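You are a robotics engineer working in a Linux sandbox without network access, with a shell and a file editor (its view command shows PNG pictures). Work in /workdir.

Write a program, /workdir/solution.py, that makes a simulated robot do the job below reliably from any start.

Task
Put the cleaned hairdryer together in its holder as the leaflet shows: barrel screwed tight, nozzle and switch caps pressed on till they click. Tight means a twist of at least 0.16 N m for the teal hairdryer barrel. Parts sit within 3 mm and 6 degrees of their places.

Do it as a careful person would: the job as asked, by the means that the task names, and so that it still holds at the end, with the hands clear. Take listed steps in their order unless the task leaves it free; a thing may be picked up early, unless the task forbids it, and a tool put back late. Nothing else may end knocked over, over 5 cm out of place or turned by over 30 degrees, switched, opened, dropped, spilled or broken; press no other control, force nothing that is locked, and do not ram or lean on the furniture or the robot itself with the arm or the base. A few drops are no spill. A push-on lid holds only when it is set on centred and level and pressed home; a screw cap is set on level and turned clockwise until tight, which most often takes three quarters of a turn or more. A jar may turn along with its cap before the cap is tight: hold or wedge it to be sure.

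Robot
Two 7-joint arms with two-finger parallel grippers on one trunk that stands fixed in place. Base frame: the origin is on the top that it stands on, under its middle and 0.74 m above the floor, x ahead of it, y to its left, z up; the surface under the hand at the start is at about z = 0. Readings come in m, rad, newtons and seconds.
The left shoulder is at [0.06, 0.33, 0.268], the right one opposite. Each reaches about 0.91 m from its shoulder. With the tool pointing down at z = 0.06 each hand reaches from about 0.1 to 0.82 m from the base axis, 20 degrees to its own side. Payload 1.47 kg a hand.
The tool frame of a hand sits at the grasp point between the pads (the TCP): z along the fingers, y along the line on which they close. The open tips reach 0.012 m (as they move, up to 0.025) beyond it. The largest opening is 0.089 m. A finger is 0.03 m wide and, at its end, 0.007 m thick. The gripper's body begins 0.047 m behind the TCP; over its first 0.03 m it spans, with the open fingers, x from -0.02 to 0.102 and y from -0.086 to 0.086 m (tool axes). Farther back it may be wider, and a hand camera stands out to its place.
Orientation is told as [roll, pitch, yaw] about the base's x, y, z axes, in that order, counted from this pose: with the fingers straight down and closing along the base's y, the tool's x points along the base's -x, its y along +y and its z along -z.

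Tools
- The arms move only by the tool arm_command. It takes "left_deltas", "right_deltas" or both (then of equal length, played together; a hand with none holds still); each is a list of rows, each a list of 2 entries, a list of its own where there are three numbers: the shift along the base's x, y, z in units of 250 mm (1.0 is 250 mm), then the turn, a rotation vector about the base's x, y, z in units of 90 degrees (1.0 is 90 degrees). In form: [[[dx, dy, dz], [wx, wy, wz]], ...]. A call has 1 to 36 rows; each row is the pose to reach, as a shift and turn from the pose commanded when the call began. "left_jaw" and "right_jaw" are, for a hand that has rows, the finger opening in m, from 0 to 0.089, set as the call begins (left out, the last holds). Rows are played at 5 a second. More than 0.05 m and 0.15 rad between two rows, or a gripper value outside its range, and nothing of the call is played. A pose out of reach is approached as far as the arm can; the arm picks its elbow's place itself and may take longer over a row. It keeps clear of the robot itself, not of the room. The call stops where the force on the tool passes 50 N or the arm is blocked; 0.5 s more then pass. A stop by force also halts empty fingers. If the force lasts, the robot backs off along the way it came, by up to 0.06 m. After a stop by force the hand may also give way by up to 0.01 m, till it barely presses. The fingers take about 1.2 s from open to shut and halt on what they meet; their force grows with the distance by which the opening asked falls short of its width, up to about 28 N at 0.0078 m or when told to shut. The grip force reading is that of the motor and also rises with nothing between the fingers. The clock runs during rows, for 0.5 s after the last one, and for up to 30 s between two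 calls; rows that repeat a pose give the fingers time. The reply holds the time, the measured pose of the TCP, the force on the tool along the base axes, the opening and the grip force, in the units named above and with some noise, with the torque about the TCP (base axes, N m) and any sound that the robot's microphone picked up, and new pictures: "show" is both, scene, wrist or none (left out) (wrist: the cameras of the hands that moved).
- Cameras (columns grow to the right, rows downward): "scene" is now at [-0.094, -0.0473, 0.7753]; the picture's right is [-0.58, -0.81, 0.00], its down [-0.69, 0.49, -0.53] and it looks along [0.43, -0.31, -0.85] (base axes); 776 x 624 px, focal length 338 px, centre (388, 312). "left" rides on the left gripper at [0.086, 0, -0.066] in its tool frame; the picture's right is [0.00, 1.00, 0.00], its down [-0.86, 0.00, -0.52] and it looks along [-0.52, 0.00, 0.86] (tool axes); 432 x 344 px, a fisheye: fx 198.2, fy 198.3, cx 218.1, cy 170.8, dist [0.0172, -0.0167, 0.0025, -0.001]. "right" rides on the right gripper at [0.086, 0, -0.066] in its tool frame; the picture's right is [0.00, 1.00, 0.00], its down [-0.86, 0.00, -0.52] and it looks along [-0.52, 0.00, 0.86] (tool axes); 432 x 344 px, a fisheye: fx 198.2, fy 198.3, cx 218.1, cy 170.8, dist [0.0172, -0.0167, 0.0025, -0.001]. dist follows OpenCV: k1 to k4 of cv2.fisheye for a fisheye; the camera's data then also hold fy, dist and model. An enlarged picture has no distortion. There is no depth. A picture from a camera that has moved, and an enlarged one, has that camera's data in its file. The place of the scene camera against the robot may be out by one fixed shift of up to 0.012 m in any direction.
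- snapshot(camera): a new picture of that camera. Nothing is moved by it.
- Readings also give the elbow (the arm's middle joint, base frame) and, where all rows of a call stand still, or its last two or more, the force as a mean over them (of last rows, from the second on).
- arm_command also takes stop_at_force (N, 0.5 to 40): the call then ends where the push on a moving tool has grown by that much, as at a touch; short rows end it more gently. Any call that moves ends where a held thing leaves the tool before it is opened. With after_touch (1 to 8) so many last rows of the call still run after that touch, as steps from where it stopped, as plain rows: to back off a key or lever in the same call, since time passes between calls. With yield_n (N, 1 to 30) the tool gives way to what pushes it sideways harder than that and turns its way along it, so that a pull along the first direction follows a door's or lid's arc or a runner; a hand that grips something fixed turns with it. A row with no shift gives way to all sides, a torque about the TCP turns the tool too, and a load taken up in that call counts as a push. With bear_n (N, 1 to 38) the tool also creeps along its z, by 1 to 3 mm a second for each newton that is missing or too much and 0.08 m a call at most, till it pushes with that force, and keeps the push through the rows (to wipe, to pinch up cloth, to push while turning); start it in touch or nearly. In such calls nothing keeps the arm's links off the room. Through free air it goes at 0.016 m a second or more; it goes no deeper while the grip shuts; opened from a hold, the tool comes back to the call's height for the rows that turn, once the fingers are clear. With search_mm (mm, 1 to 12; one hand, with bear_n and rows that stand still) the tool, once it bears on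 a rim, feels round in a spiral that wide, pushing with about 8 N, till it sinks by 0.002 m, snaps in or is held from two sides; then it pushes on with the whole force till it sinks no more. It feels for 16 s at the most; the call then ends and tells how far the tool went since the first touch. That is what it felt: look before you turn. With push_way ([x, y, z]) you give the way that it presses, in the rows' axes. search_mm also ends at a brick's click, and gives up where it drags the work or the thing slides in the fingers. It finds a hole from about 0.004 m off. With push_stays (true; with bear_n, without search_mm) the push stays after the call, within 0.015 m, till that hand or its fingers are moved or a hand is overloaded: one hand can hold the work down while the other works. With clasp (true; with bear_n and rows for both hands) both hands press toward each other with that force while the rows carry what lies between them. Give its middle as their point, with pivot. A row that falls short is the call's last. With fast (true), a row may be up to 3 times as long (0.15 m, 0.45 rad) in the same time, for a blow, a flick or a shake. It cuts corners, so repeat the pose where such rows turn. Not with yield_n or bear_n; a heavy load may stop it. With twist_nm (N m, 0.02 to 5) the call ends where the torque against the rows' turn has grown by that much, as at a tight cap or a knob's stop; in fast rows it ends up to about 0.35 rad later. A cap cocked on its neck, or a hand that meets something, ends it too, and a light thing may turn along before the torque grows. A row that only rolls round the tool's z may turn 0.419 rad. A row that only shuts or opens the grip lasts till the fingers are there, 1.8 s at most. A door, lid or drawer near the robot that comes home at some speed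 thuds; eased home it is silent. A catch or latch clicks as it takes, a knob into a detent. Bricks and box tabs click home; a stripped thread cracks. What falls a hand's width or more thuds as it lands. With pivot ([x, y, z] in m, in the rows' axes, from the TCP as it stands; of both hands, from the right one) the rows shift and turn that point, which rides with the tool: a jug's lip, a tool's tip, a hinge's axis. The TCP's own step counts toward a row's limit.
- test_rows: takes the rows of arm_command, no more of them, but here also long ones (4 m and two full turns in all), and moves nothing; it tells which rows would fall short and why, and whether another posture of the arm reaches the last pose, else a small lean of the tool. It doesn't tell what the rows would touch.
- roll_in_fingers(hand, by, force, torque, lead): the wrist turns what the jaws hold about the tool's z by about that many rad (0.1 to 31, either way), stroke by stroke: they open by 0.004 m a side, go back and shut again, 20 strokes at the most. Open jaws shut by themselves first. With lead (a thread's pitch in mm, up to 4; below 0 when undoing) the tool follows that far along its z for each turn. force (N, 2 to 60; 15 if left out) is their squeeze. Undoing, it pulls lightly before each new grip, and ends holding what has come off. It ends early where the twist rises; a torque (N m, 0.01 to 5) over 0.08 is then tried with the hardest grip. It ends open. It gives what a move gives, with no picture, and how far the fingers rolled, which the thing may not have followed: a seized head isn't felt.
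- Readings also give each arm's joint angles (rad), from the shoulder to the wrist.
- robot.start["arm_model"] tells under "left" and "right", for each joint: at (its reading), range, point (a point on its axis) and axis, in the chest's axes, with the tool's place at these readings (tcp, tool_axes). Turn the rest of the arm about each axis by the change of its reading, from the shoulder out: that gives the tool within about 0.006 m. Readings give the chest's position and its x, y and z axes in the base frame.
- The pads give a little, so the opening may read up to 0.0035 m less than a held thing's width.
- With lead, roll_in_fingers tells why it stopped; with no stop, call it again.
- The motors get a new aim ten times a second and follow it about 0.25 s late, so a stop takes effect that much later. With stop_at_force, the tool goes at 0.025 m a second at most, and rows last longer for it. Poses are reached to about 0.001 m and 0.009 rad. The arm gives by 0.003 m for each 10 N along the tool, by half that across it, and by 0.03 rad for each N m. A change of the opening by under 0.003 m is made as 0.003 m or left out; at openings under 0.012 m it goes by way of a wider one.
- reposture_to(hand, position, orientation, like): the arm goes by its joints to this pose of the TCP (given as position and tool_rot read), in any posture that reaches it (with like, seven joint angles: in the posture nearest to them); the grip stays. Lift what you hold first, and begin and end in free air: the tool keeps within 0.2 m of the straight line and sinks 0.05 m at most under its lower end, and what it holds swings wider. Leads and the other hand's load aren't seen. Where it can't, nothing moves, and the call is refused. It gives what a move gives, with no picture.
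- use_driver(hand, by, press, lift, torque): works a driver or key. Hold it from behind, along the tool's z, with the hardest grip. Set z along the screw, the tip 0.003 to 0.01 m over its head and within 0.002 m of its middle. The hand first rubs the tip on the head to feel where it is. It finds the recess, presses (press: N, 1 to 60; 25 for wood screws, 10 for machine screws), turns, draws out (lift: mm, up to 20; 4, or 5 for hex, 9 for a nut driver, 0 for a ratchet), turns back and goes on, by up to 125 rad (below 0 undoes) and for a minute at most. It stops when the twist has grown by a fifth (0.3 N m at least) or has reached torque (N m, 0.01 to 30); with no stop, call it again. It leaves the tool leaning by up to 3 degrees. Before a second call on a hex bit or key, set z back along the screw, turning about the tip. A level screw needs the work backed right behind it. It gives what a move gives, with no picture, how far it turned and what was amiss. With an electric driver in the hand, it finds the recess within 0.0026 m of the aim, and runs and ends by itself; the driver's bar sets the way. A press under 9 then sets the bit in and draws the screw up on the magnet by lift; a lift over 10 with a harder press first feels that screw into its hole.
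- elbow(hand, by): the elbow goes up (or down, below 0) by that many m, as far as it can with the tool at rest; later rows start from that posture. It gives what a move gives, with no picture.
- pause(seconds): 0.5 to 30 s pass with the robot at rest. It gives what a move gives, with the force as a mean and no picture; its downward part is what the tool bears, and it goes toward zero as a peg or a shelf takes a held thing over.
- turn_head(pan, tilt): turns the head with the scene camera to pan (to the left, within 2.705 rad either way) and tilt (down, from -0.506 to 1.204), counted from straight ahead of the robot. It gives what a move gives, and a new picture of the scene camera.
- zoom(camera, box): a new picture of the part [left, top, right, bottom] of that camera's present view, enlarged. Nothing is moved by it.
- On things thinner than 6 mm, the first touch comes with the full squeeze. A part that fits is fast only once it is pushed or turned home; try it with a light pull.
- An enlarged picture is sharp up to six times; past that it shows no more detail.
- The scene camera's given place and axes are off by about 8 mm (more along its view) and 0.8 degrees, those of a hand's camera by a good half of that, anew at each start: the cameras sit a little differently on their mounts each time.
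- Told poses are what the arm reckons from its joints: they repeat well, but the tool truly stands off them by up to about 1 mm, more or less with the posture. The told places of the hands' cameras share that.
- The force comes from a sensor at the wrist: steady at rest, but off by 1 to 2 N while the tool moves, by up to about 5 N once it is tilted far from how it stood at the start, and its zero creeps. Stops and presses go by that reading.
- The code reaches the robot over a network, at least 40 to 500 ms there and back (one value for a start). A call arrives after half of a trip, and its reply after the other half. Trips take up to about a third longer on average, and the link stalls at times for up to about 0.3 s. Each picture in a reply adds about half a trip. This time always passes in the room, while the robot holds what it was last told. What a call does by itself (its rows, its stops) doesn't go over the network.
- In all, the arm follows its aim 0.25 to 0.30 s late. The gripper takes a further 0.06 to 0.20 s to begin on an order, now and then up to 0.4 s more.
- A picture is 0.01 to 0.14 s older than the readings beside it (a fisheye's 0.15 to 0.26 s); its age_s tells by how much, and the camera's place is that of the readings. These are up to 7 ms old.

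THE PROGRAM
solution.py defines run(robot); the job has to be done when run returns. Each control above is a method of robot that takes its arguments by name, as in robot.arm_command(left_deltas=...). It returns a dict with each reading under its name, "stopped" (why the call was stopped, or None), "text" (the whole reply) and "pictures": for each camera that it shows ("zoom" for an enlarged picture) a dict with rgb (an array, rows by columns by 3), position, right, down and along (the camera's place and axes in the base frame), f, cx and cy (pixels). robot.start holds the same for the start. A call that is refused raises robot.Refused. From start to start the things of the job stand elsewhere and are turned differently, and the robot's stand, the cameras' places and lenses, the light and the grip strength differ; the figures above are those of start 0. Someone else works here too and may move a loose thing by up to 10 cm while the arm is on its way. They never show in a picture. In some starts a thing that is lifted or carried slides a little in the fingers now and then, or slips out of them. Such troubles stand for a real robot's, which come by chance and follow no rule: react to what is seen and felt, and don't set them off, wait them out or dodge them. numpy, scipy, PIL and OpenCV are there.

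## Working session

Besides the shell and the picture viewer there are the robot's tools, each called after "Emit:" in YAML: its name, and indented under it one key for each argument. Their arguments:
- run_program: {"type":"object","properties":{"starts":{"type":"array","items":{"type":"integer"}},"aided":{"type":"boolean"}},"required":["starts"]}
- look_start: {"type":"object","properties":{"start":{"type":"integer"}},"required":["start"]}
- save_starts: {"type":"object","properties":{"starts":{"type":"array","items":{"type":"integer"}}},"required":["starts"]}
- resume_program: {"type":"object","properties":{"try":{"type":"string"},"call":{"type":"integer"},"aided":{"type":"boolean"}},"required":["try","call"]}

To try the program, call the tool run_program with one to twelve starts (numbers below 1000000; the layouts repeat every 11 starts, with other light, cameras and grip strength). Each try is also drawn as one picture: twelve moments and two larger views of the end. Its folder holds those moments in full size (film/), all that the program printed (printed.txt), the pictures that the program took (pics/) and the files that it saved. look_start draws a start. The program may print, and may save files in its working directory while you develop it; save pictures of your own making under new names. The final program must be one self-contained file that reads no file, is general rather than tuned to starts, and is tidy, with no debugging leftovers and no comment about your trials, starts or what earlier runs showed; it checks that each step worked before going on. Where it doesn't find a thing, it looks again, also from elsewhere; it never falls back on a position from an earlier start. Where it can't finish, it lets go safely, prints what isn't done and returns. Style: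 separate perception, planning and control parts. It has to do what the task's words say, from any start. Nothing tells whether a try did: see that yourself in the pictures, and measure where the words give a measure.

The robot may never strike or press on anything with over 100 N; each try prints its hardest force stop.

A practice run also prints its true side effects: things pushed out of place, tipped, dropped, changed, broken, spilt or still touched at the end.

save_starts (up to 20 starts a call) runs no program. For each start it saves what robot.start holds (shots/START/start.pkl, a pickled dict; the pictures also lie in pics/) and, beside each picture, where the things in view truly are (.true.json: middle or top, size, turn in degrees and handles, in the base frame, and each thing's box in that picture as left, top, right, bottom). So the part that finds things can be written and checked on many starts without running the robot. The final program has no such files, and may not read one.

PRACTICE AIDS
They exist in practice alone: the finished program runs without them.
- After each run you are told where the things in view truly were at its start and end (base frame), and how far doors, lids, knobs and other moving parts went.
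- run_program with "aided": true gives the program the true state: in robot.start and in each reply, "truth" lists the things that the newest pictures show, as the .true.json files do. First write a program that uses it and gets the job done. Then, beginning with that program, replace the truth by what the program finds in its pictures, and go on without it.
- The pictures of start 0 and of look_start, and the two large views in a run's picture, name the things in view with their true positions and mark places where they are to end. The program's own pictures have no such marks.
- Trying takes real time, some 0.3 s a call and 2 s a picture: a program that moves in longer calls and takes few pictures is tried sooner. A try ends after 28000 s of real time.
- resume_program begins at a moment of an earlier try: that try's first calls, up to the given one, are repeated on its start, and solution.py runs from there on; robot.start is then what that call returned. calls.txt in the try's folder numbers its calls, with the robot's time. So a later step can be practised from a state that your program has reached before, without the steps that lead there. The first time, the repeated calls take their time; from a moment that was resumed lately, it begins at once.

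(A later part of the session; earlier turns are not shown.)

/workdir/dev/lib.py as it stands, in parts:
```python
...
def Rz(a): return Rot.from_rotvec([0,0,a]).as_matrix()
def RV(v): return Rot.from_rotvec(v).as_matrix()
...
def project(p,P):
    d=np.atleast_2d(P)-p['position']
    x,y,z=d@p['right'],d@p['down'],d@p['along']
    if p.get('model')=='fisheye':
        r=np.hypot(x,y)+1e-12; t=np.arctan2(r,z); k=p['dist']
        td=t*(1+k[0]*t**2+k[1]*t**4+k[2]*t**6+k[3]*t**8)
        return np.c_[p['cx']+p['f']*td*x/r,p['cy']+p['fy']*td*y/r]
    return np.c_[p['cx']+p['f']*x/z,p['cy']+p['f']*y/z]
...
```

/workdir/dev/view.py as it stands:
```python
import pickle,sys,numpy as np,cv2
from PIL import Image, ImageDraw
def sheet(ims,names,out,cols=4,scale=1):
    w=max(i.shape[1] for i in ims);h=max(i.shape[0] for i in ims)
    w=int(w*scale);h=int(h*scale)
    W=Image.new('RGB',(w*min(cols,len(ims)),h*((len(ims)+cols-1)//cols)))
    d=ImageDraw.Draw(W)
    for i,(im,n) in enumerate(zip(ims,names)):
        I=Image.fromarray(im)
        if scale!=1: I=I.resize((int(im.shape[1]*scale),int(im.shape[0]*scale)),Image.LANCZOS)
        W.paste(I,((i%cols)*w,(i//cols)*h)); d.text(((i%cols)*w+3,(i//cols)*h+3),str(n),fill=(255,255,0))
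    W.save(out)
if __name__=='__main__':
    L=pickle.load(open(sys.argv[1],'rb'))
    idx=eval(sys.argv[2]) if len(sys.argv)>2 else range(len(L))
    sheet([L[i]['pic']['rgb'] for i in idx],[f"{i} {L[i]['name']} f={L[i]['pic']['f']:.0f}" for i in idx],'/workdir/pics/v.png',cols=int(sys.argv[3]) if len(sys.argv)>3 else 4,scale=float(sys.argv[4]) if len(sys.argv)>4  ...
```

View /workdir/pics/v.png

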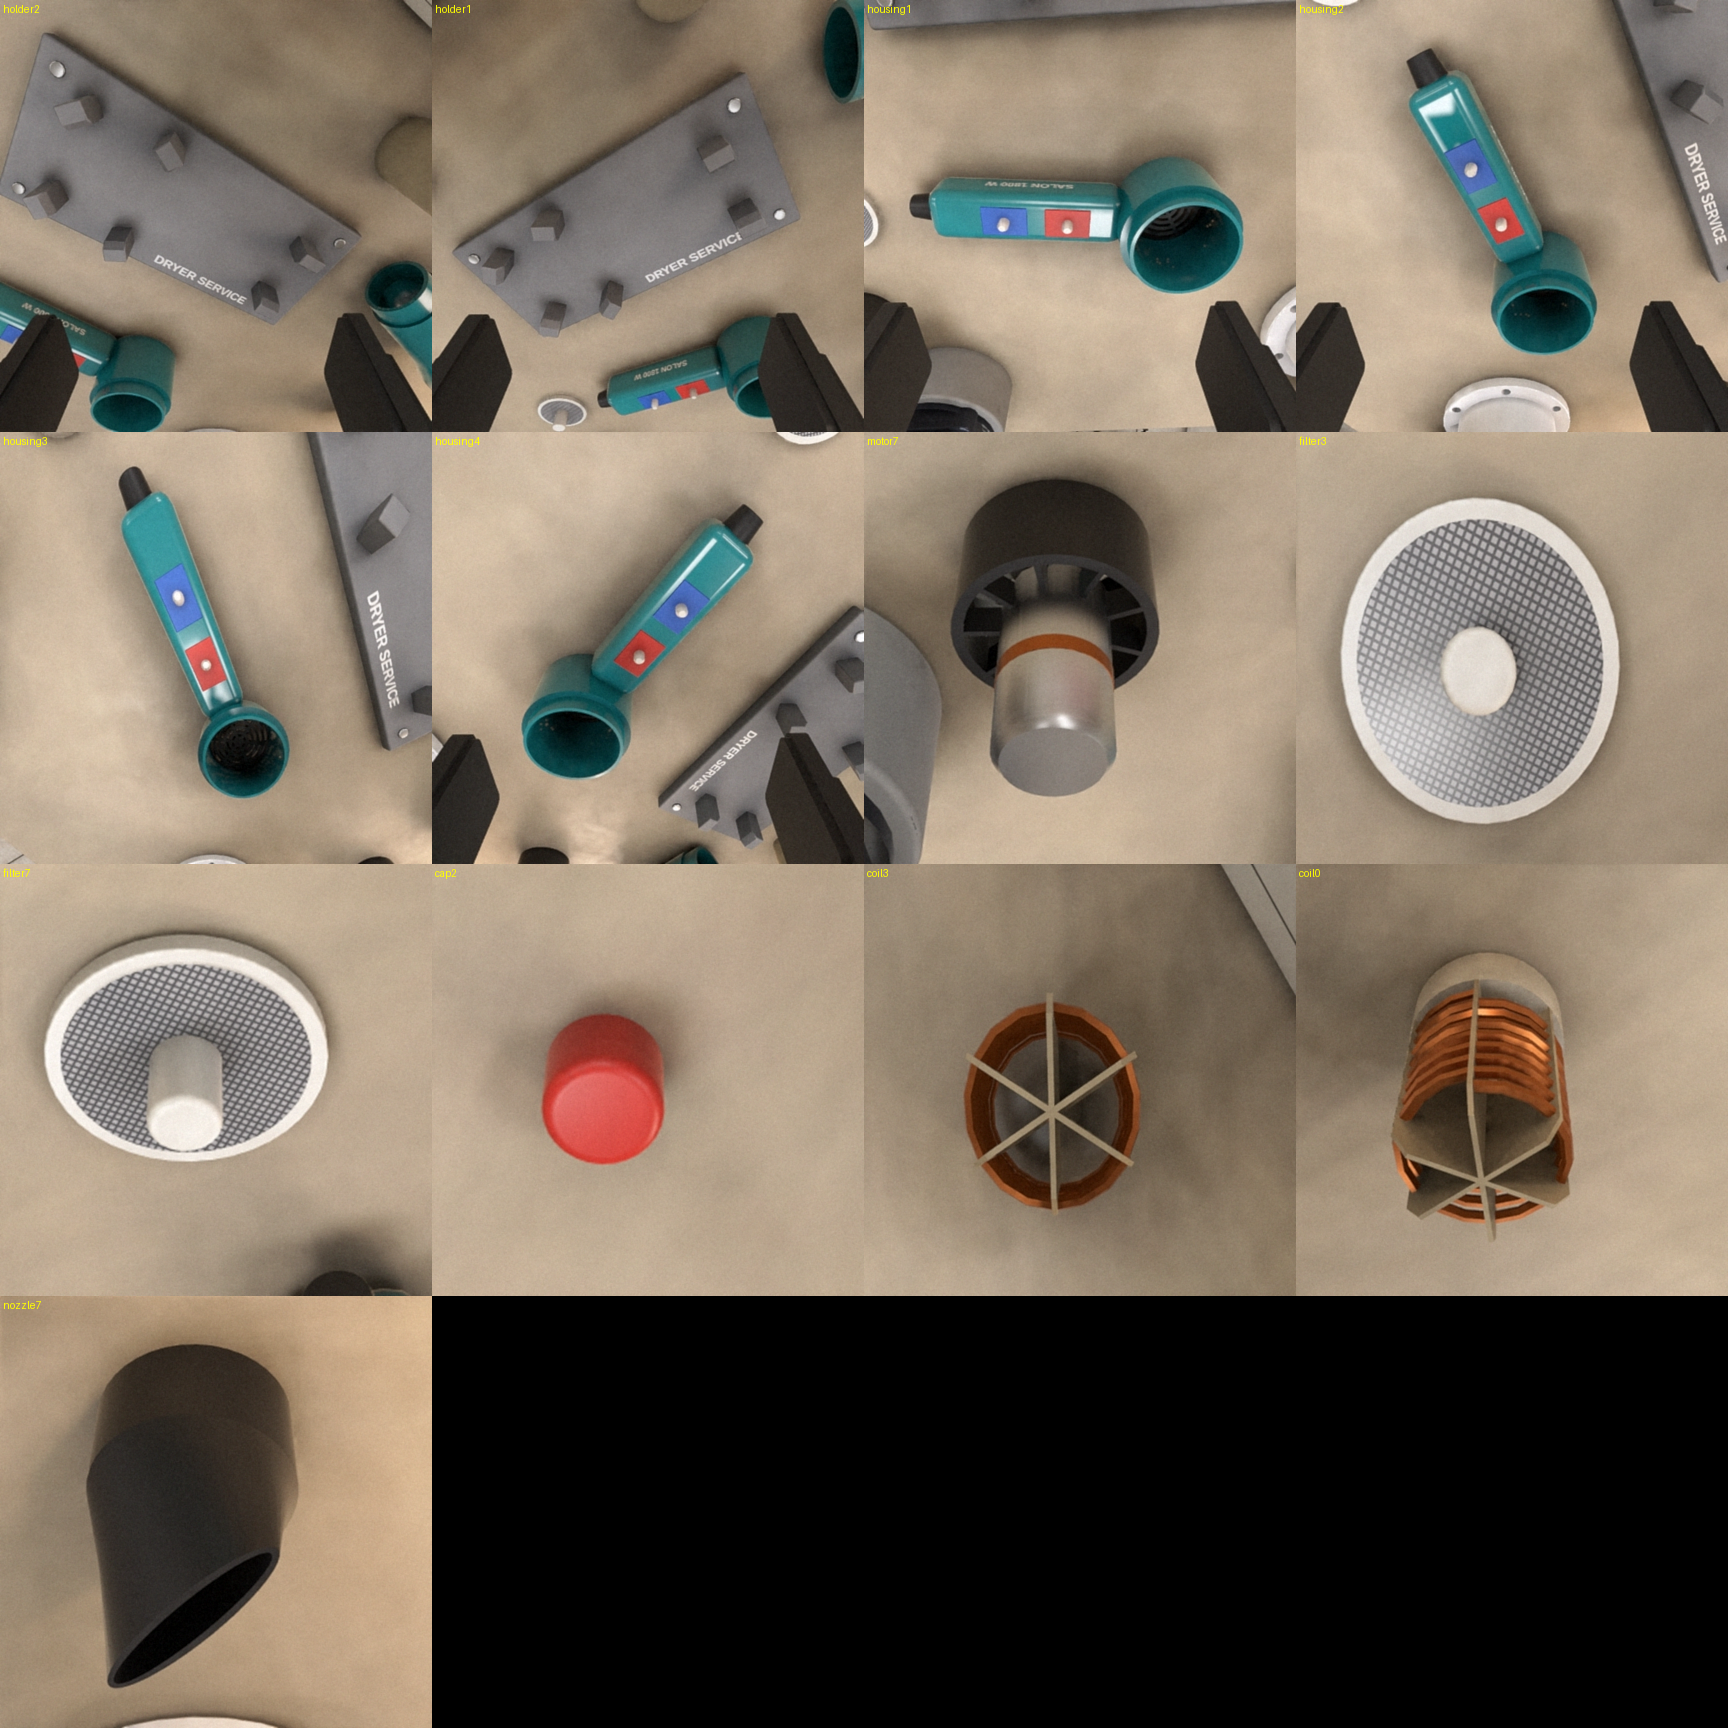

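```bash
cd /workdir/dev; cat > meas.py <<'E'
from lib import *
from scipy.optimize import least_squares
from view import sheet
np.set_printoptions(precision=2,suppress=True,linewidth=170)
class V:
    def __init__(s,l):
        s.l=l; p=l['pic']; s.p=p; s.name=l['name']; s.img=cv2.GaussianBlur(p['rgb'].astype(np.float32),(0,0),0.7)
        A=np.c_[p['right'],p['down'],p['along']]; s.A=Rot.from_matrix(A).as_matrix(); s.c=np.array(p['position'])
    def cam(s,cal):
        A=s.A@RV(cal[3:]*1e-3); q=dict(s.p); q.update(position=s.c+s.A@cal[:3]*1e-3,right=A[:,0],down=A[:,1],along=A[:,2]); return q
    def edge(s,u,n,S):
        k=np.arange(-S-1,S+1.01,0.5); t=np.c_[-n[:,1],n[:,0]]
        pr=0
        for a in (-1.5,0,1.5):
            X=(u+a*t)[:,None]+k[None,:,None]*n[:,None]
            pr=pr+cv2.remap(s.img,X[...,0].astype(np.float32),X[...,1].astype(np.float32),cv2.INTER_LINEAR,borderMode=cv2.BORDER_REPLICATE)/3
        g=np.linalg.norm(pr[:,2:]-pr[:,:-2],axis=2); k=k[1:-1]
        pk=(g[:,1:-1]>=g[:,:-2])&(g[:,1:-1]>g[:,2:]); sc=pk*np.minimum(g[:,1:-1],25)*np.exp(-0.5*(k[1:-1]/(0.7*S))**2)
        i=sc.argmax(1)+1; r=np.arange(len(u)); a,b,c=g[r,i-1],g[r,i],g[r,i+1]
        off=k[i]+0.25*(a-c)/np.minimum(a-2*b+c,-1e-6)
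        H,W=s.img.shape[:2]
        ok=(sc.max(1)>2.0)&(u[:,0]>3)&(u[:,1]>3)&(u[:,0]<W-4)&(u[:,1]<H-4)
        return np.where(ok,off,0),ok,b
def circle(c,r,z,eye,kind,n=60):
    # kind: a all, n near side, f far side ; mm
    az=np.arctan2(eye[1]-c[1],eye[0]-c[0]); d=np.hypot(eye[1]-c[1],eye[0]-c[0])
    if kind=='a': a=np.linspace(0,2*np.pi,n,endpoint=False)
    elif kind=='n': a=az+np.linspace(-1.1,1.1,n//3)
    elif kind=='f': a=az+np.pi+np.linspace(-1.2,1.2,n//3)
    elif kind=='s': a=az+np.r_[np.linspace(-2,2,n//2)]
    return np.c_[c[0]+r*np.cos(a),c[1]+r*np.sin(a),z+0*a],np.c_[-np.sin(a),np.cos(a),0*a]
def line(a,b,n=12):
    a=np.array(a,float);b=np.array(b,float); t=np.linspace(0.1,0.9,n)[:,None]
    return a+(b-a)*t,np.tile((b-a)/np.linalg.norm(b-a),(n,1))
def sil(c,r0,z0,r1,z1,eye,n=10):
    az=np.arctan2(eye[1]-c[1],eye[0]-c[0]); d=np.hypot(eye[1]-c[1],eye[0]-c[0])
    k=(r1-r0)/(z1-z0); ca=np.clip((r0+k*(eye[2]-z0))/d,-1,1); o=[]
    for sg in (1,-1):
        a=az+sg*np.arccos(ca); o.append(line([c[0]+r0*np.cos(a),c[1]+r0*np.sin(a),z0],[c[0]+r1*np.cos(a),c[1]+r1*np.sin(a),z1],n))
    return cat(o)
def cat(o): return np.vstack([a for a,b in o]),np.vstack([b for a,b in o])
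def place(PT,x,y,yaw,z=0):
    R=Rz(np.radians(yaw)); return PT[0]@R.T+[x,y,z],PT[1]@R.T
def fit(jobs,P,free,Ss=(12,8,5,3,2,2),verbose=True):
    # jobs: (view, fn(P,eye_mm)->(pts,tan))
    def unpack(x):
        Q=dict(P); Q.update(zip(free,x)); return Q
    def calv(Q): return np.array([Q[k] for k in ('tx','ty','tz','wx','wy','wz')])
    x=np.array([P[k] for k in free],float)
    for S in Ss:
        Q=unpack(x); obs=[]
        for v,fn in jobs:
            c=v.cam(calv(Q)); p,t=fn(Q,c['position']*1000); u=project(c,p*1e-3); d=project(c,(p+t*0.1)*1e-3)-u
            n=np.c_[-d[:,1],d[:,0]]/np.linalg.norm(d,axis=1)[:,None]
            off,ok,g=v.edge(u,n,S); obs.append((u+off[:,None]*n,n,ok))
        def res(x,split=False):
            Q=unpack(x); o=[]
            for (v,fn),(m,n,ok) in zip(jobs,obs):
                c=v.cam(calv(Q)); p,t=fn(Q,c['position']*1000); o.append((((project(c,p*1e-3)-m)*n).sum(1))[ok])
            return o if split else np.concatenate(o)
        r=least_squares(res,x,loss='cauchy',f_scale=max(0.4,S/4),max_nfev=8); x=r.x
    Q=unpack(x)
    if verbose:
        print({k:round(float(Q[k]),2) for k in free})
        print([(v.name,round(float(np.median(np.abs(e))),2),len(e)) for (v,fn),e in zip(jobs,res(x,True))])
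    return Q
def draw(jobs,Q,out='../pics/v.png',scale=1,cols=4):
    ims=[]
    for v,fn in jobs:
        c=v.cam(np.array([Q[k] for k in ('tx','ty','tz','wx','wy','wz')])); p,t=fn(Q,c['position']*1000); u=project(c,p*1e-3)
        im=cv2.resize(v.p['rgb'],None,fx=scale,fy=scale,interpolation=cv2.INTER_CUBIC)
        for a in ((u+0.5)*scale-0.5): cv2.circle(im,(int(a[0]*16),int(a[1]*16)),16,(0,255,0),-1,cv2.LINE_AA,4)
        ims.append(im)
    sheet(ims,[v.name for v,f in jobs],out,cols=cols)
def ortho(v,Q,cx,cy,z,half,res=0.25,yaw=0,halfy=None):
    c=v.cam(np.array([Q[k] for k in ('tx','ty','tz','wx','wy','wz')])); halfy=halfy or half
    X,Y=np.meshgrid(np.arange(-half,half,res),-np.arange(-halfy,halfy,res)); P=np.c_[X.ravel(),Y.ravel(),0*X.ravel()+z]@Rz(np.radians(yaw)).T+[cx,cy,0]
    u=project(c,P*1e-3).reshape(*X.shape,2).astype(np.float32)
    return cv2.remap(v.p['rgb'],u[...,0],u[...,1],cv2.INTER_CUBIC)
def load(run):
    return {l['name']:V(l) for l in pickle.load(open(f'../runs/{run}/log.pkl','rb'))}
E
cat > m1.py <<'E'
from meas import *
VS=load('008_start1')
P=dict(tx=0,ty=0,tz=0,wx=0,wy=0,wz=0,fx=183,fy=34,fr=25.5,fz=4,fri=22.8,gx=442,gy=-40,gr=22,gz=16,gri=15.7,sx=442,sy=-237,sr=21,sz=91,sri=19.5)
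ff=lambda Q,e:cat([circle((Q['fx'],Q['fy']),Q['fr'],Q['fz'],e,'f'),circle((Q['fx'],Q['fy']),Q['fr'],0,e,'n')])
gf=lambda Q,e:cat([circle((Q['gx'],Q['gy']),Q['gr'],Q['gz'],e,'a')])
sf=lambda Q,e:cat([circle((Q['sx'],Q['sy']),Q['sri'],Q['sz'],e,'a')])
J=[(v,ff) for n,v in VS.items() if n.startswith('filter') and n[-1]!='w']+[(v,gf) for n,v in VS.items() if n.startswith('grille')]+[(v,sf) for n,v in VS.items() if n.startswith('sleeve')]
Q=fit(J,P,'tx ty tz wx wy wz fx fy gx gy sx sy'.split(),Ss=(40,30,20,12,8,5,3))
Q=fit(J,Q,'tx ty tz wx wy wz fx fy gx gy sx sy fr fz gr gz sri sz'.split(),Ss=(5,3,3,2))
draw(J[::2],Q); pickle.dump(Q,open('Q1.pkl','wb'))
E
time python3 m1.py
```

```text
{'tx': 4.9, 'ty': -1.83, 'tz': 1.85, 'wx': -1.79, 'wy': 4.43, 'wz': 2.05, 'fx': 182.93, 'fy': 33.9, 'gx': 441.4, 'gy': -39.64, 'sx': 441.62, 'sy': -237.17}
[('filter0', 0.59, 39), ('filter1', 1.06, 40), ('filter2', 0.75, 40), ('filter3', 0.82, 40), ('filter4', 0.9, 40), ('filter7', 1.69, 36), ('grille0', 1.5, 58), ('grille3', 0.94, 28), ('grille4', 1.84, 32), ('grille5', 0.57, 60), ('grille6', 0.76, 60), ('sleeve0', 0.41, 60), ('sleeve3', 1.05, 60), ('sleeve4', 0.37, 60), ('sleeve5', 0.25, 60), ('sleeve6', 0.43, 60)]
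{'tx': 4.49, 'ty': -1.96, 'tz': 2.33, 'wx': -0.93, 'wy': 6.68, 'wz': 1.79, 'fx': 183.04, 'fy': 33.91, 'gx': 441.61, 'gy': -39.54, 'sx': 441.58, 'sy': -237.25, 'fr': 25.6, 'fz': 3.65, 'gr': 22.1, 'gz': 14.98, 'sri': 19.39, 'sz': 90.45}
[('filter0', 0.25, 38), ('filter1', 0.81, 39), ('filter2', 0.77, 39), ('filter3', 0.26, 40), ('filter4', 0.91, 39), ('filter7', 1.02, 40), ('grille0', 0.54, 59), ('grille3', 0.86, 21), ('grille4', 0.67, 25), ('grille5', 0.24, 59), ('grille6', 0.2, 60), ('sleeve0', 0.15, 60), ('sleeve3', 1.76, 52), ('sleeve4', 0.16, 60), ('sleeve5', 0.11, 60), ('sleeve6', 0.55, 60)]
real	0m5.525s
user	0m6.656s
sys	0m0.591s
```

View /workdir/pics/v.png

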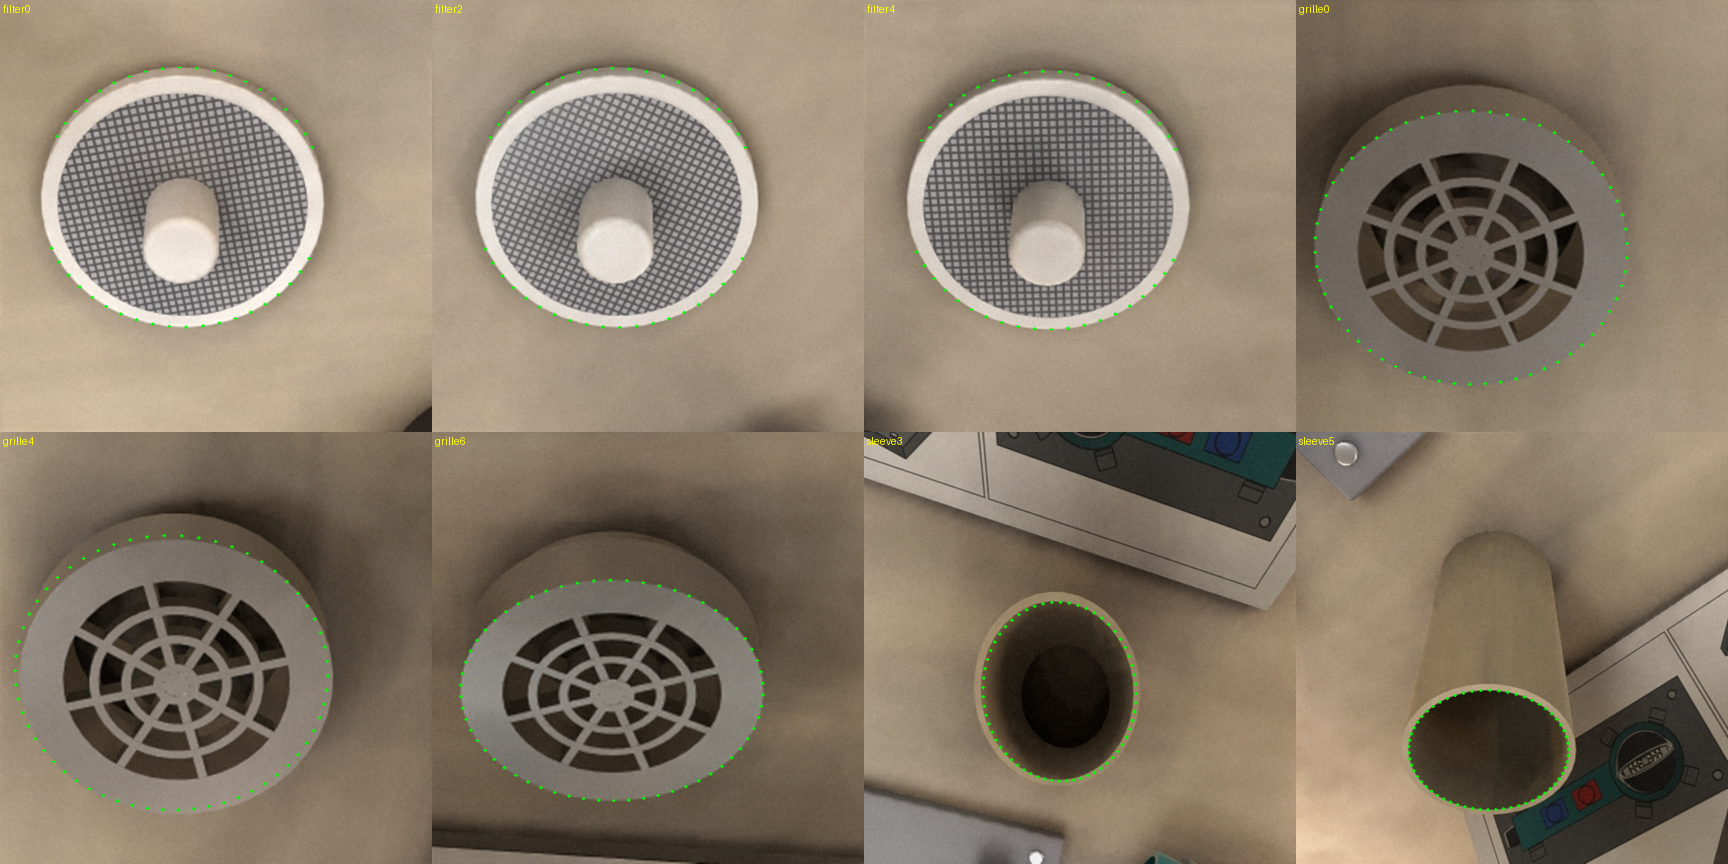

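```bash
cd /workdir/dev; cat > m2.py <<'E'
from meas import *
VS=load('008_start1'); Q=pickle.load(open('Q1.pkl','rb'))
def grid(im,half,halfy,res):
    im=im.copy()
    for x in range(-int(half)//10*10+10,int(half),10):
        u=int((x+half)/res); cv2.line(im,(u,0),(u,8),(255,255,0),1); cv2.putText(im,str(x),(u-8,20),0,0.33,(255,255,0))
    for y in range(-int(halfy)//10*10+10,int(halfy),10):
        u=int((halfy-y)/res); cv2.line(im,(0,u),(8,u),(255,255,0),1); cv2.putText(im,str(y),(10,u+3),0,0.33,(255,255,0))
    return im
ims=[];N=[]
H=[v for n,v in VS.items() if n.startswith('holder') and n[-1]!='w']
for z in (8,30):
    im=np.median([ortho(v,Q,335,-155,z,110,0.25,-90,55) for v in H],0).astype(np.uint8); ims.append(grid(im,110,55,.25)); N.append(z)
H=[v for n,v in VS.items() if n.startswith('housing') and n[-1]!='w']
for z in (34,54):
    im=np.median([ortho(v,Q,184,-118,z,110,0.25,84,55) for v in H],0).astype(np.uint8); ims.append(grid(im,110,55,.25)); N.append(z)
sheet(ims,N,'../pics/v.png',cols=2)
E
python3 m2.py
```

```text
(no output)
```

View /workdir/pics/v.png

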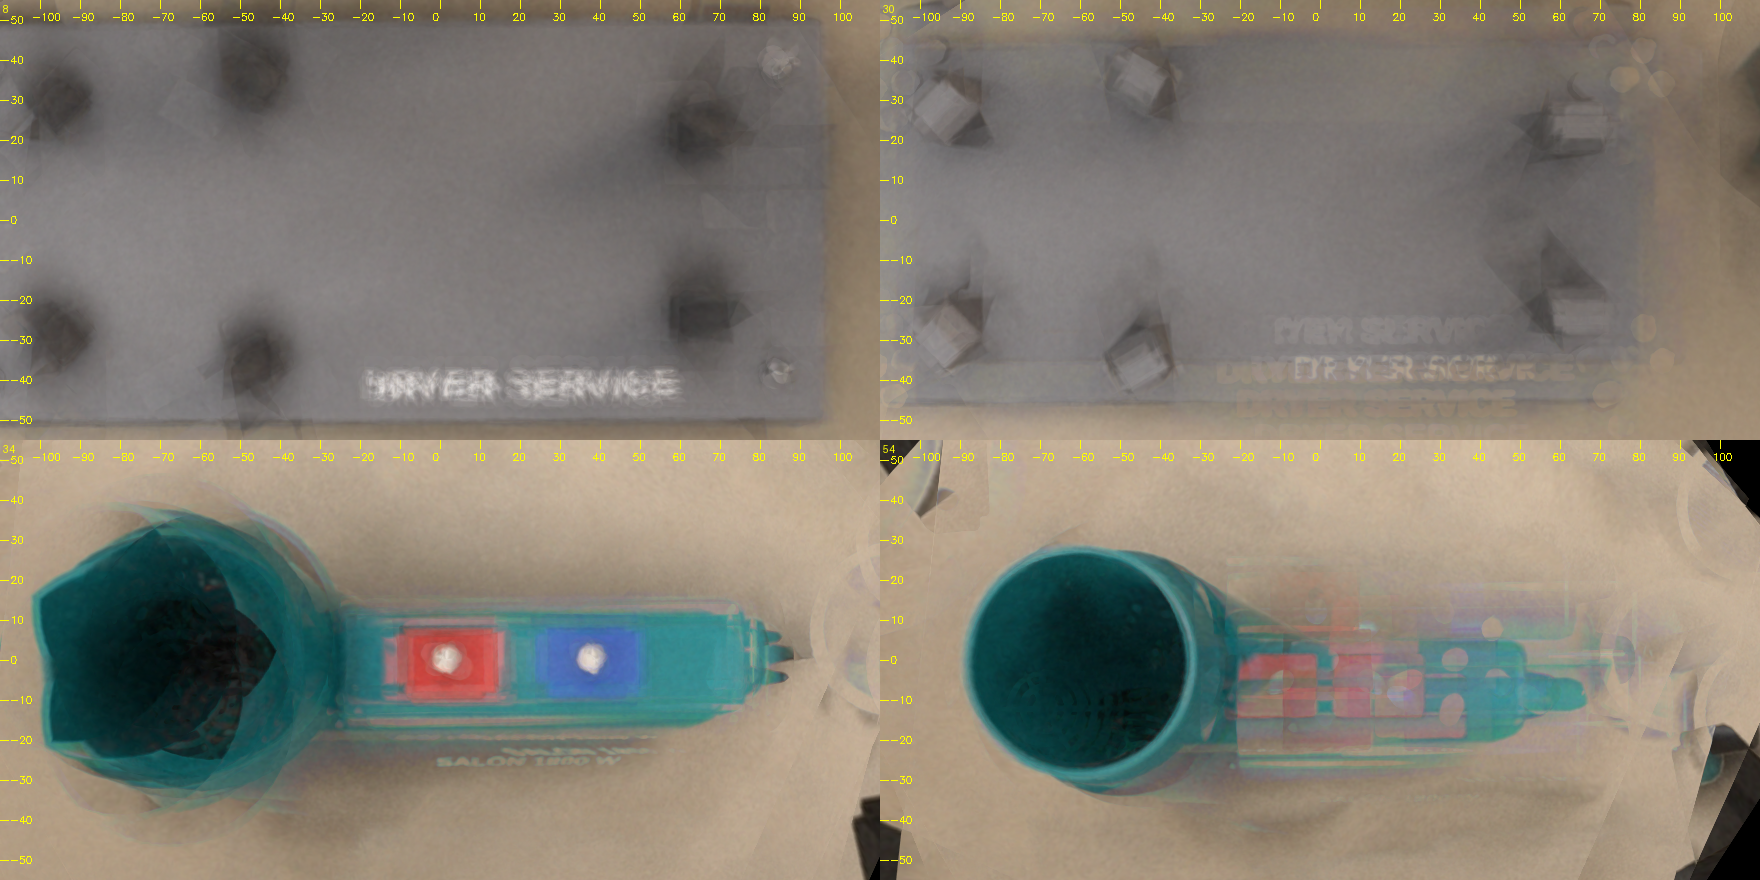

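```bash
cd /workdir/dev; cat > m3.py <<'E'
from meas import *
VS=load('008_start1'); Q=pickle.load(open('Q1.pkl','rb'))
Q.update(hx=335,hy=-155+64.2,hyaw=-90,x0=-54,x1=160,w=49,t=6,ux=184-61.5*np.cos(np.radians(84)),uy=-118-61.5*np.sin(np.radians(84)),uyaw=84,
  ri=26.5,ro=29,rz=54,R=32,Rz=44,pz=29,p1=64,p2=100,pl=11.5,pw=9.5,hw=16,hl=143,hz=28)
def rect(x0,x1,y0,y1,z,n=12): return cat([line([x0,y0,z],[x1,y0,z],n),line([x1,y0,z],[x1,y1,z],n),line([x1,y1,z],[x0,y1,z],n),line([x0,y1,z],[x0,y0,z],n)])
def local(e,x,y,yaw): return Rz(np.radians(yaw)).T@(e-[x,y,0])
def hold(Q,e):
    e=local(e,Q['hx'],Q['hy'],Q['hyaw']); x0,x1,w,t=Q['x0'],Q['x1'],Q['w'],Q['t']
    o=[]
    for a,b,near in (([x0,-w],[x1,-w],e[1]<-49),([x0,w],[x1,w],e[1]>49),([x0,-w],[x0,w],e[0]<-54),([x1,-w],[x1,w],e[0]>160)):
        z=0 if near else t
        o.append(line(a+[z],b+[z],20))
    return place(cat(o),Q['hx'],Q['hy'],Q['hyaw'])
def hous(Q,e):
    e=local(e,Q['ux'],Q['uy'],Q['uyaw'])
    o=[circle((0,0),Q['ri'],Q['rz'],e,'n'),circle((0,0),Q['ro'],Q['rz'],e,'f')]+[rect(Q[k]-Q['pl'],Q[k]+Q['pl'],-Q['pw'],Q['pw'],Q['pz'],5) for k in('p1','p2')]
    o.append(sil((0,0),Q['R'],3,Q['R'],40,e))
    return place(cat(o),Q['ux'],Q['uy'],Q['uyaw'])
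if __name__=='__main__':
    J=[(v,hold) for n,v in VS.items() if n.startswith('holder') and n[-1]!='w']
    Q=fit(J,Q,'hx hyaw x0 x1 w t'.split(),Ss=(6,4,3,2))
    J2=[(v,hous) for n,v in VS.items() if n.startswith('housing') and n[-1]!='w']
    Q=fit(J2,Q,'ux uy uyaw ri ro rz R pz p1 p2 pl pw'.split(),Ss=(4,3,2,2))
    draw([J[2],J[7],J2[2],J2[6]],Q,scale=2,cols=2); pickle.dump(Q,open('Q2.pkl','wb'))
E
python3 m3.py
```

```text
{'hx': 334.16, 'hyaw': -89.74, 'x0': -51.71, 'x1': 158.79, 'w': 49.66, 't': 10.63}
[('holder0', 0.52, 71), ('holder1', 0.52, 66), ('holder2', 0.59, 61), ('holder3', 0.53, 68), ('holder4', 0.86, 63), ('holder5', 0.32, 66), ('holder6', 0.34, 70), ('holder7', 0.77, 63)]
{'ux': 177.61, 'uy': -178.6, 'uyaw': 84.3, 'ri': 27.49, 'ro': 28.47, 'rz': 53.69, 'R': 32.21, 'pz': 29.6, 'p1': 62.26, 'p2': 98.26, 'pl': 12.97, 'pw': 8.98}
[('housing0', 0.31, 96), ('housing1', 0.23, 99), ('housing2', 0.4, 99), ('housing3', 0.68, 100), ('housing4', 0.26, 89), ('housing5', 0.35, 99), ('housing7', 0.44, 99)]
```

View /workdir/pics/v.png

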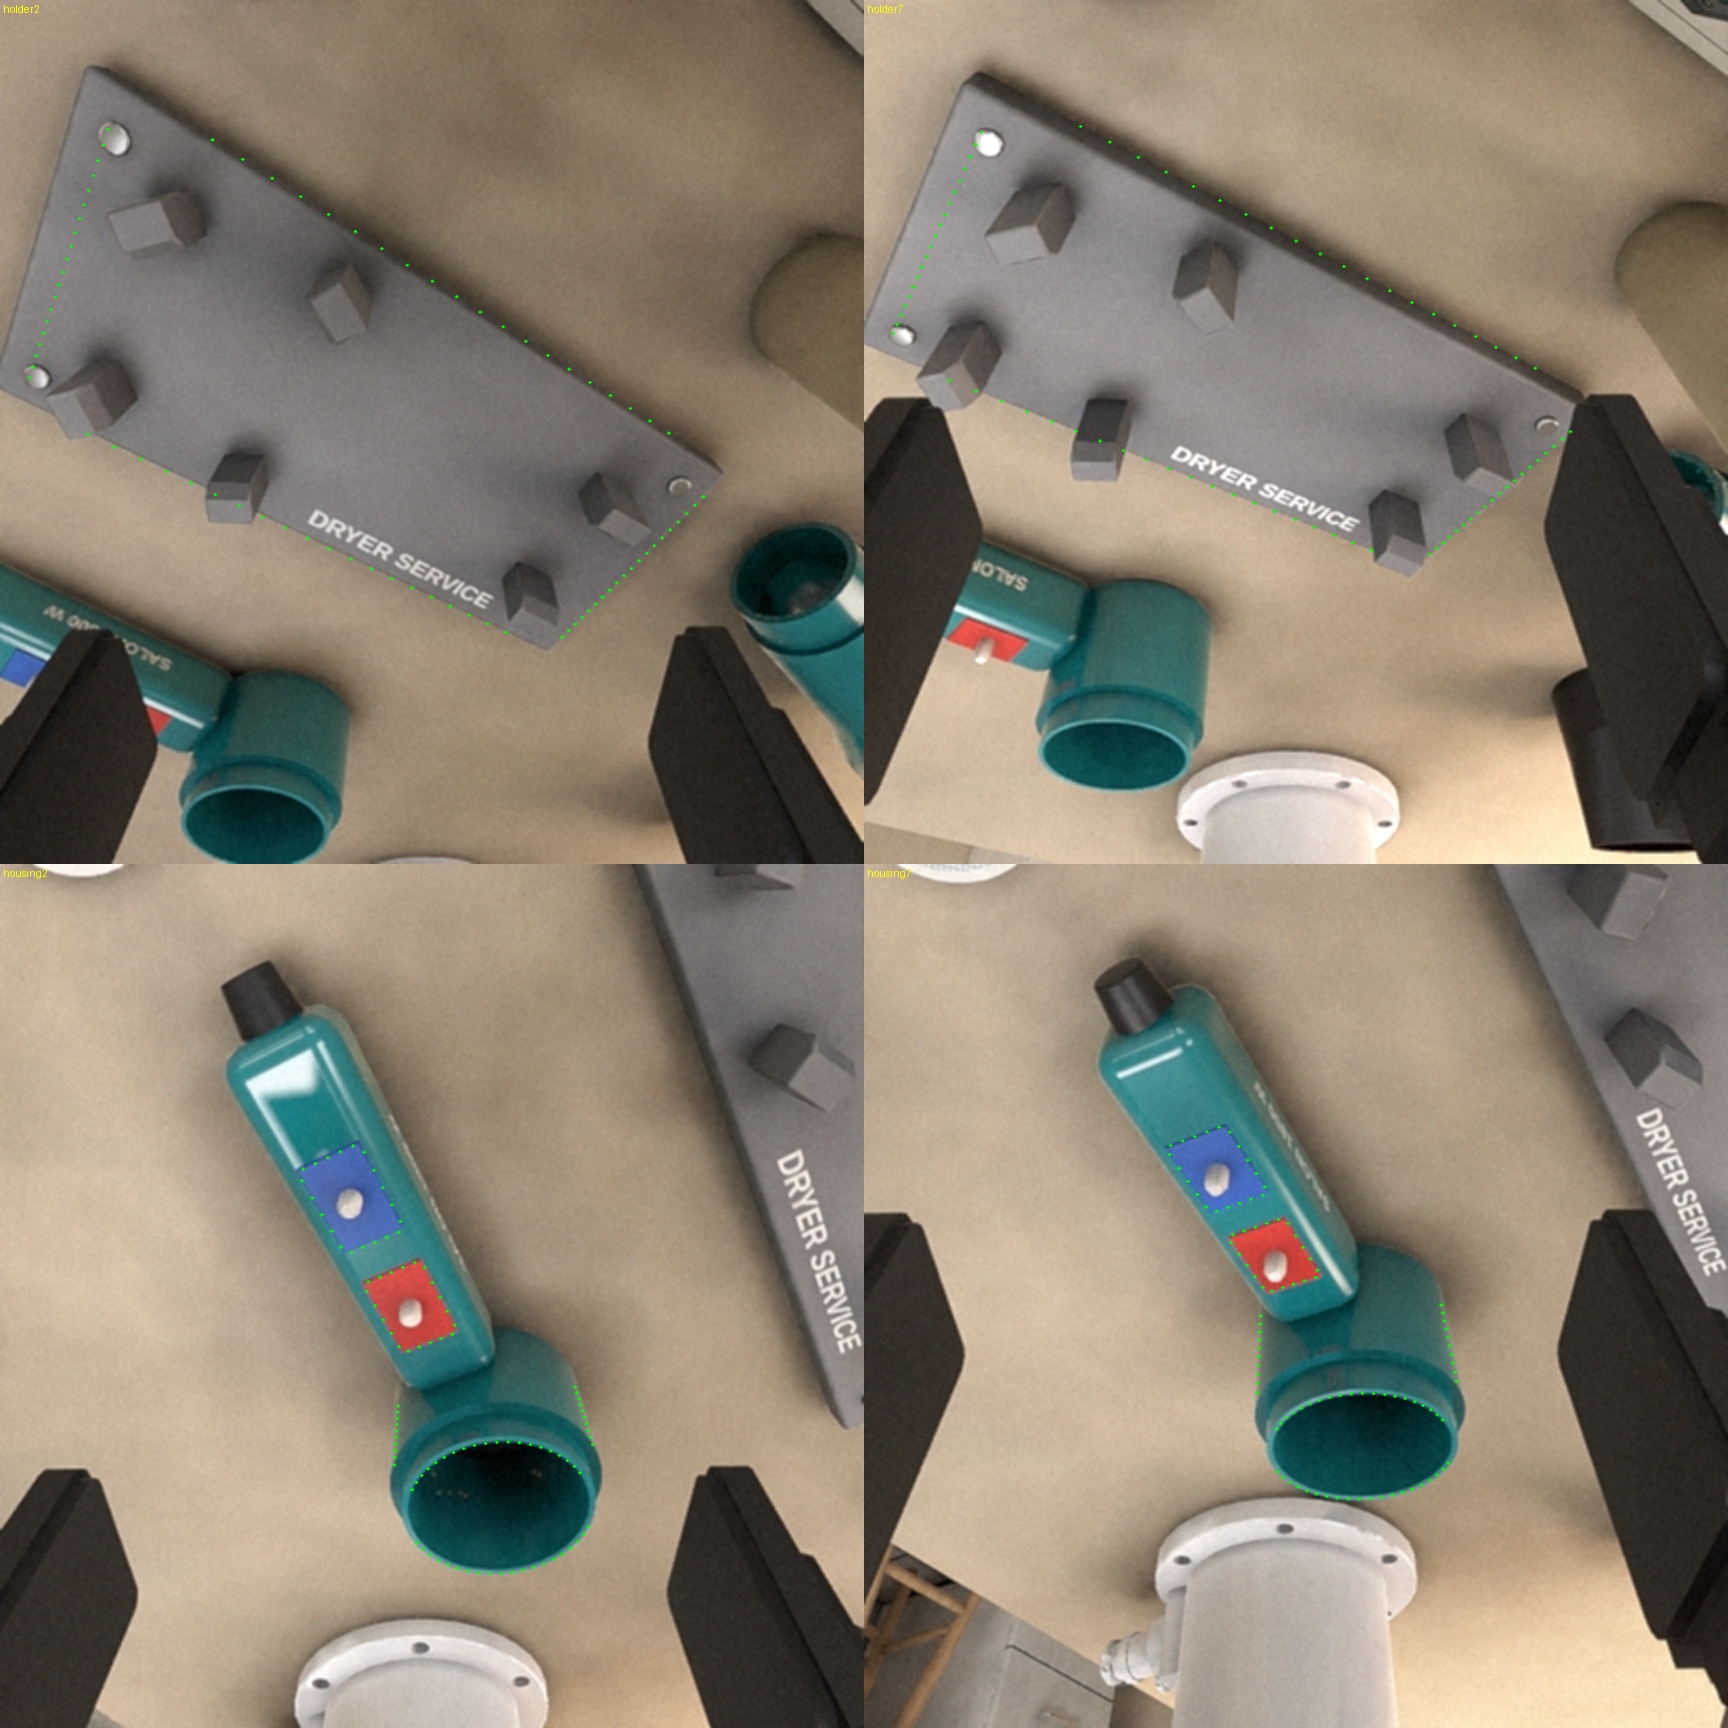

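```bash
cd /workdir/dev; cat > m4.py <<'E'
from m3 import *
Q=pickle.load(open('Q2.pkl','rb')); Q.update(x0=-62,x1=160,t=10)
J=[(v,hold) for n,v in VS.items() if n.startswith('holder') and n[-1]!='w']
Q=fit(J,Q,'hx hyaw x0 x1 w t'.split(),Ss=(8,6,4,3,2))
Q.update(pr=40,pa=60,pb=135,pw2=6.5,rz2=36,px=130,py=24,pt=4.5,sz2=29)
def posts(Q,e):
    e=local(e,Q['hx'],Q['hy'],Q['hyaw']); o=[]
    for a,c in [(s*Q[k],Q['pr']*np.array([np.cos(np.radians(s*Q[k])),np.sin(np.radians(s*Q[k]))])) for k in('pa','pb') for s in(1,-1)]+[(s*90,np.array([Q['px'],s*Q['py']])) for s in (1,-1)]:
        w=Q['pw2']; t=Q['pt']
        o.append(place(cat([line([0,-w,Q['rz2']],[0,w,Q['rz2']],5)]+[line([-t,y,Q['sz2']],[0,y,Q['rz2']],3) for y in(-w,w)]),c[0],c[1],a))
    return place(cat(o),Q['hx'],Q['hy'],Q['hyaw'])
pickle.dump(Q,open('Q2.pkl','wb'))
from m2 import grid
ims=[]
H=[v for v,f in J]
for z in (10,26,29,32):
    im=np.median([ortho(v,Q,Q['hx']+0.2,Q['hy']-50,z,120,0.28,Q['hyaw'],55) for v in H],0).astype(np.uint8); im=np.clip((im-50.)*2,0,255).astype(np.uint8); ims.append(grid(im,120,55,.28))
sheet(ims,[10,26,29,32],'../pics/v.png',cols=2)
E
sed -i 's/^ims=\[\];N=\[\]/if __name__!="__main__": raise_=1\nims=[];N=[]/' m2.py; python3 m4.py
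```

```text
{'hx': 334.12, 'hyaw': -89.81, 'x0': -59.82, 'x1': 158.52, 'w': 49.27, 't': 11.18}
[('holder0', 0.83, 77), ('holder1', 0.52, 78), ('holder2', 0.44, 78), ('holder3', 0.43, 80), ('holder4', 0.59, 59), ('holder5', 0.31, 79), ('holder6', 0.31, 72), ('holder7', 0.72, 75)]
```

View /workdir/pics/v.png

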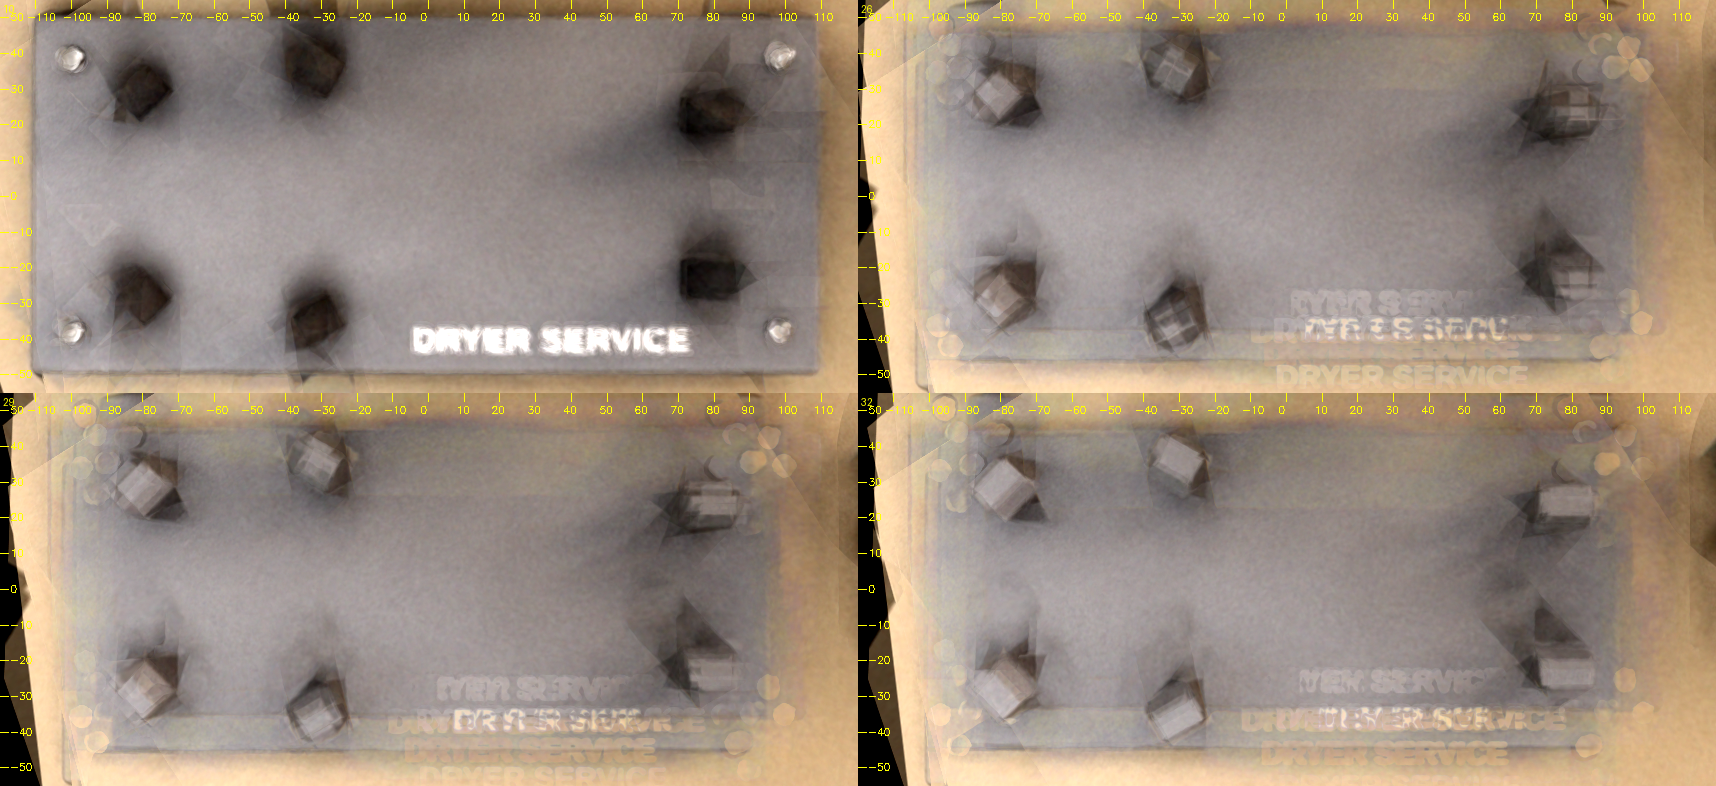

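```bash
cd /workdir/dev; cat > m5.py <<'E'
from meas import *
VS=load('008_start1'); Q0=pickle.load(open('Q2.pkl','rb'))
def part(name,xy,feats,init,Ss=(8,5,3,2),fixxy=False,views=None):
    Q=dict(Q0); Q.update(X=xy[0],Y=xy[1]); Q.update(init)
    g=lambda Q,k: Q[k] if isinstance(k,str) else k
    def fn(Q,e):
        c=(Q['X'],Q['Y']); o=[]
        for f in feats:
            if len(f)==3: o.append(circle(c,g(Q,f[0]),g(Q,f[1]),e,f[2]))
            else: o.append(sil(c,*[g(Q,k) for k in f],e))
        return cat(o)
    J=[(v,fn) for n,v in VS.items() if n.startswith(name) and n[-1]!='w' and (views is None or n[-1] in views)]
    print(name); Q=fit(J,Q,([] if fixxy else ['X','Y'])+list(init),Ss=Ss); return J,Q
out=[]
def keep(J,Q,i):
    draw([J[i]],Q,'/tmp/a.png'); from PIL import Image; out.append(np.array(Image.open('/tmp/a.png')))
J,Q=part('filter',(183,34),[('r','z','f'),('r','z','n'),('r',0,'n'),('ri','zi','n'),('rk','zi','n'),('rk',6,'rk',17),('rt','zt','f')],dict(r=25.5,z=3.6,ri=22.7,zi=3.6,rk=6.5,rt=5.5,zt=21),Ss=(4,3,2)); keep(J,Q,-1)
J,Q=part('grille',(441.6,-39.6),[('r','z','a'),('ri','z','a'),('r','zb','n')],dict(r=22,z=15.5,ri=15.7,zb=6),views='056'); keep(J,Q,-1)
J,Q=part('sleeve',(441.6,-237.2),[('r','z','f'),('ri','z','a'),('r',0,'n'),('r',5,'r',85)],dict(r=21,z=91,ri=19.4),views='0456',Ss=(3,2)); keep(J,Q,-1)
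J,Q=part('cap',(274,100),[('r',0,'n'),('r',1,'r',11),('rt','z','f')],dict(r=8,rt=7.3,z=13.5),views='0124567'); keep(J,Q,-1)
J,Q=part('nozzle',(242,-401),[('r',0,'n'),('r',2,'r',20),('r','z','n')],dict(r=26,z=24),Ss=(8,5,3,2)); keep(J,Q,1)
J,Q=part('coil',(428,91),[('r',0,'n'),('r',1,'r',16),('r','z','n')],dict(r=18.5,z=20),views='02456'); keep(J,Q,-1)
J,Q=part('motor',(90,50),[('r',0,'n'),('r',1,'r',22),('r','z','n'),('ri','z','n'),('rc',40,'rc',58),('rt',65,'f'),('rc','b0','n'),('rc','b1','n')],dict(r=25.5,z=25,ri=23,rc=13.5,rt=11.5,b0=38,b1=42),Ss=(10,6,4,2)); keep(J,Q,-1)
out.append(VS['barrel5'].p['rgb'])
sheet(out,['']*8,'../pics/v.png')
E
python3 m5.py
```

```text
filter
{'X': 183.0, 'Y': 33.91, 'r': 25.55, 'z': 3.72, 'ri': 22.41, 'zi': 3.92, 'rk': 6.58, 'rt': 6.19, 'zt': 19.34}
[('filter0', 0.35, 137), ('filter1', 0.69, 138), ('filter2', 0.82, 138), ('filter3', 0.72, 133), ('filter4', 1.02, 136), ('filter7', 0.91, 137)]
grille
{'X': 441.6, 'Y': -39.54, 'r': 22.1, 'z': 15.01, 'ri': 16.0, 'zb': 5.94}
[('grille0', 0.57, 136), ('grille5', 0.23, 138), ('grille6', 0.2, 136)]
sleeve
{'X': 441.57, 'Y': -237.23, 'r': 21.11, 'z': 90.46, 'ri': 19.39}
[('sleeve0', 0.2, 120), ('sleeve4', 0.18, 118), ('sleeve5', 0.2, 118), ('sleeve6', 0.67, 115)]
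cap
{'X': 273.91, 'Y': 100.11, 'r': 8.22, 'rt': 8.03, 'z': 11.89}
[('cap0', 0.67, 47), ('cap1', 0.59, 42), ('cap2', 0.52, 54), ('cap4', 1.13, 35), ('cap5', 0.36, 50), ('cap6', 0.69, 35), ('cap7', 0.86, 25)]
nozzle
{'X': 241.98, 'Y': -400.75, 'r': 26.04, 'z': 25.67}
[('nozzle0', 0.21, 57), ('nozzle1', 0.18, 56), ('nozzle2', 1.25, 54), ('nozzle4', 0.2, 58), ('nozzle5', 1.04, 44), ('nozzle7', 0.72, 52)]
coil
{'X': 427.77, 'Y': 90.94, 'r': 18.29, 'z': 22.47}
[('coil0', 0.55, 56), ('coil2', 0.49, 56), ('coil4', 0.52, 54), ('coil5', 0.84, 51), ('coil6', 0.73, 42)]
motor
{'X': 88.82, 'Y': 50.59, 'r': 25.28, 'z': 28.15, 'ri': 25.3, 'rc': 13.6, 'rt': 11.05, 'b0': 36.06, 'b1': 41.42}
[('motor7', 0.19, 159)]
```

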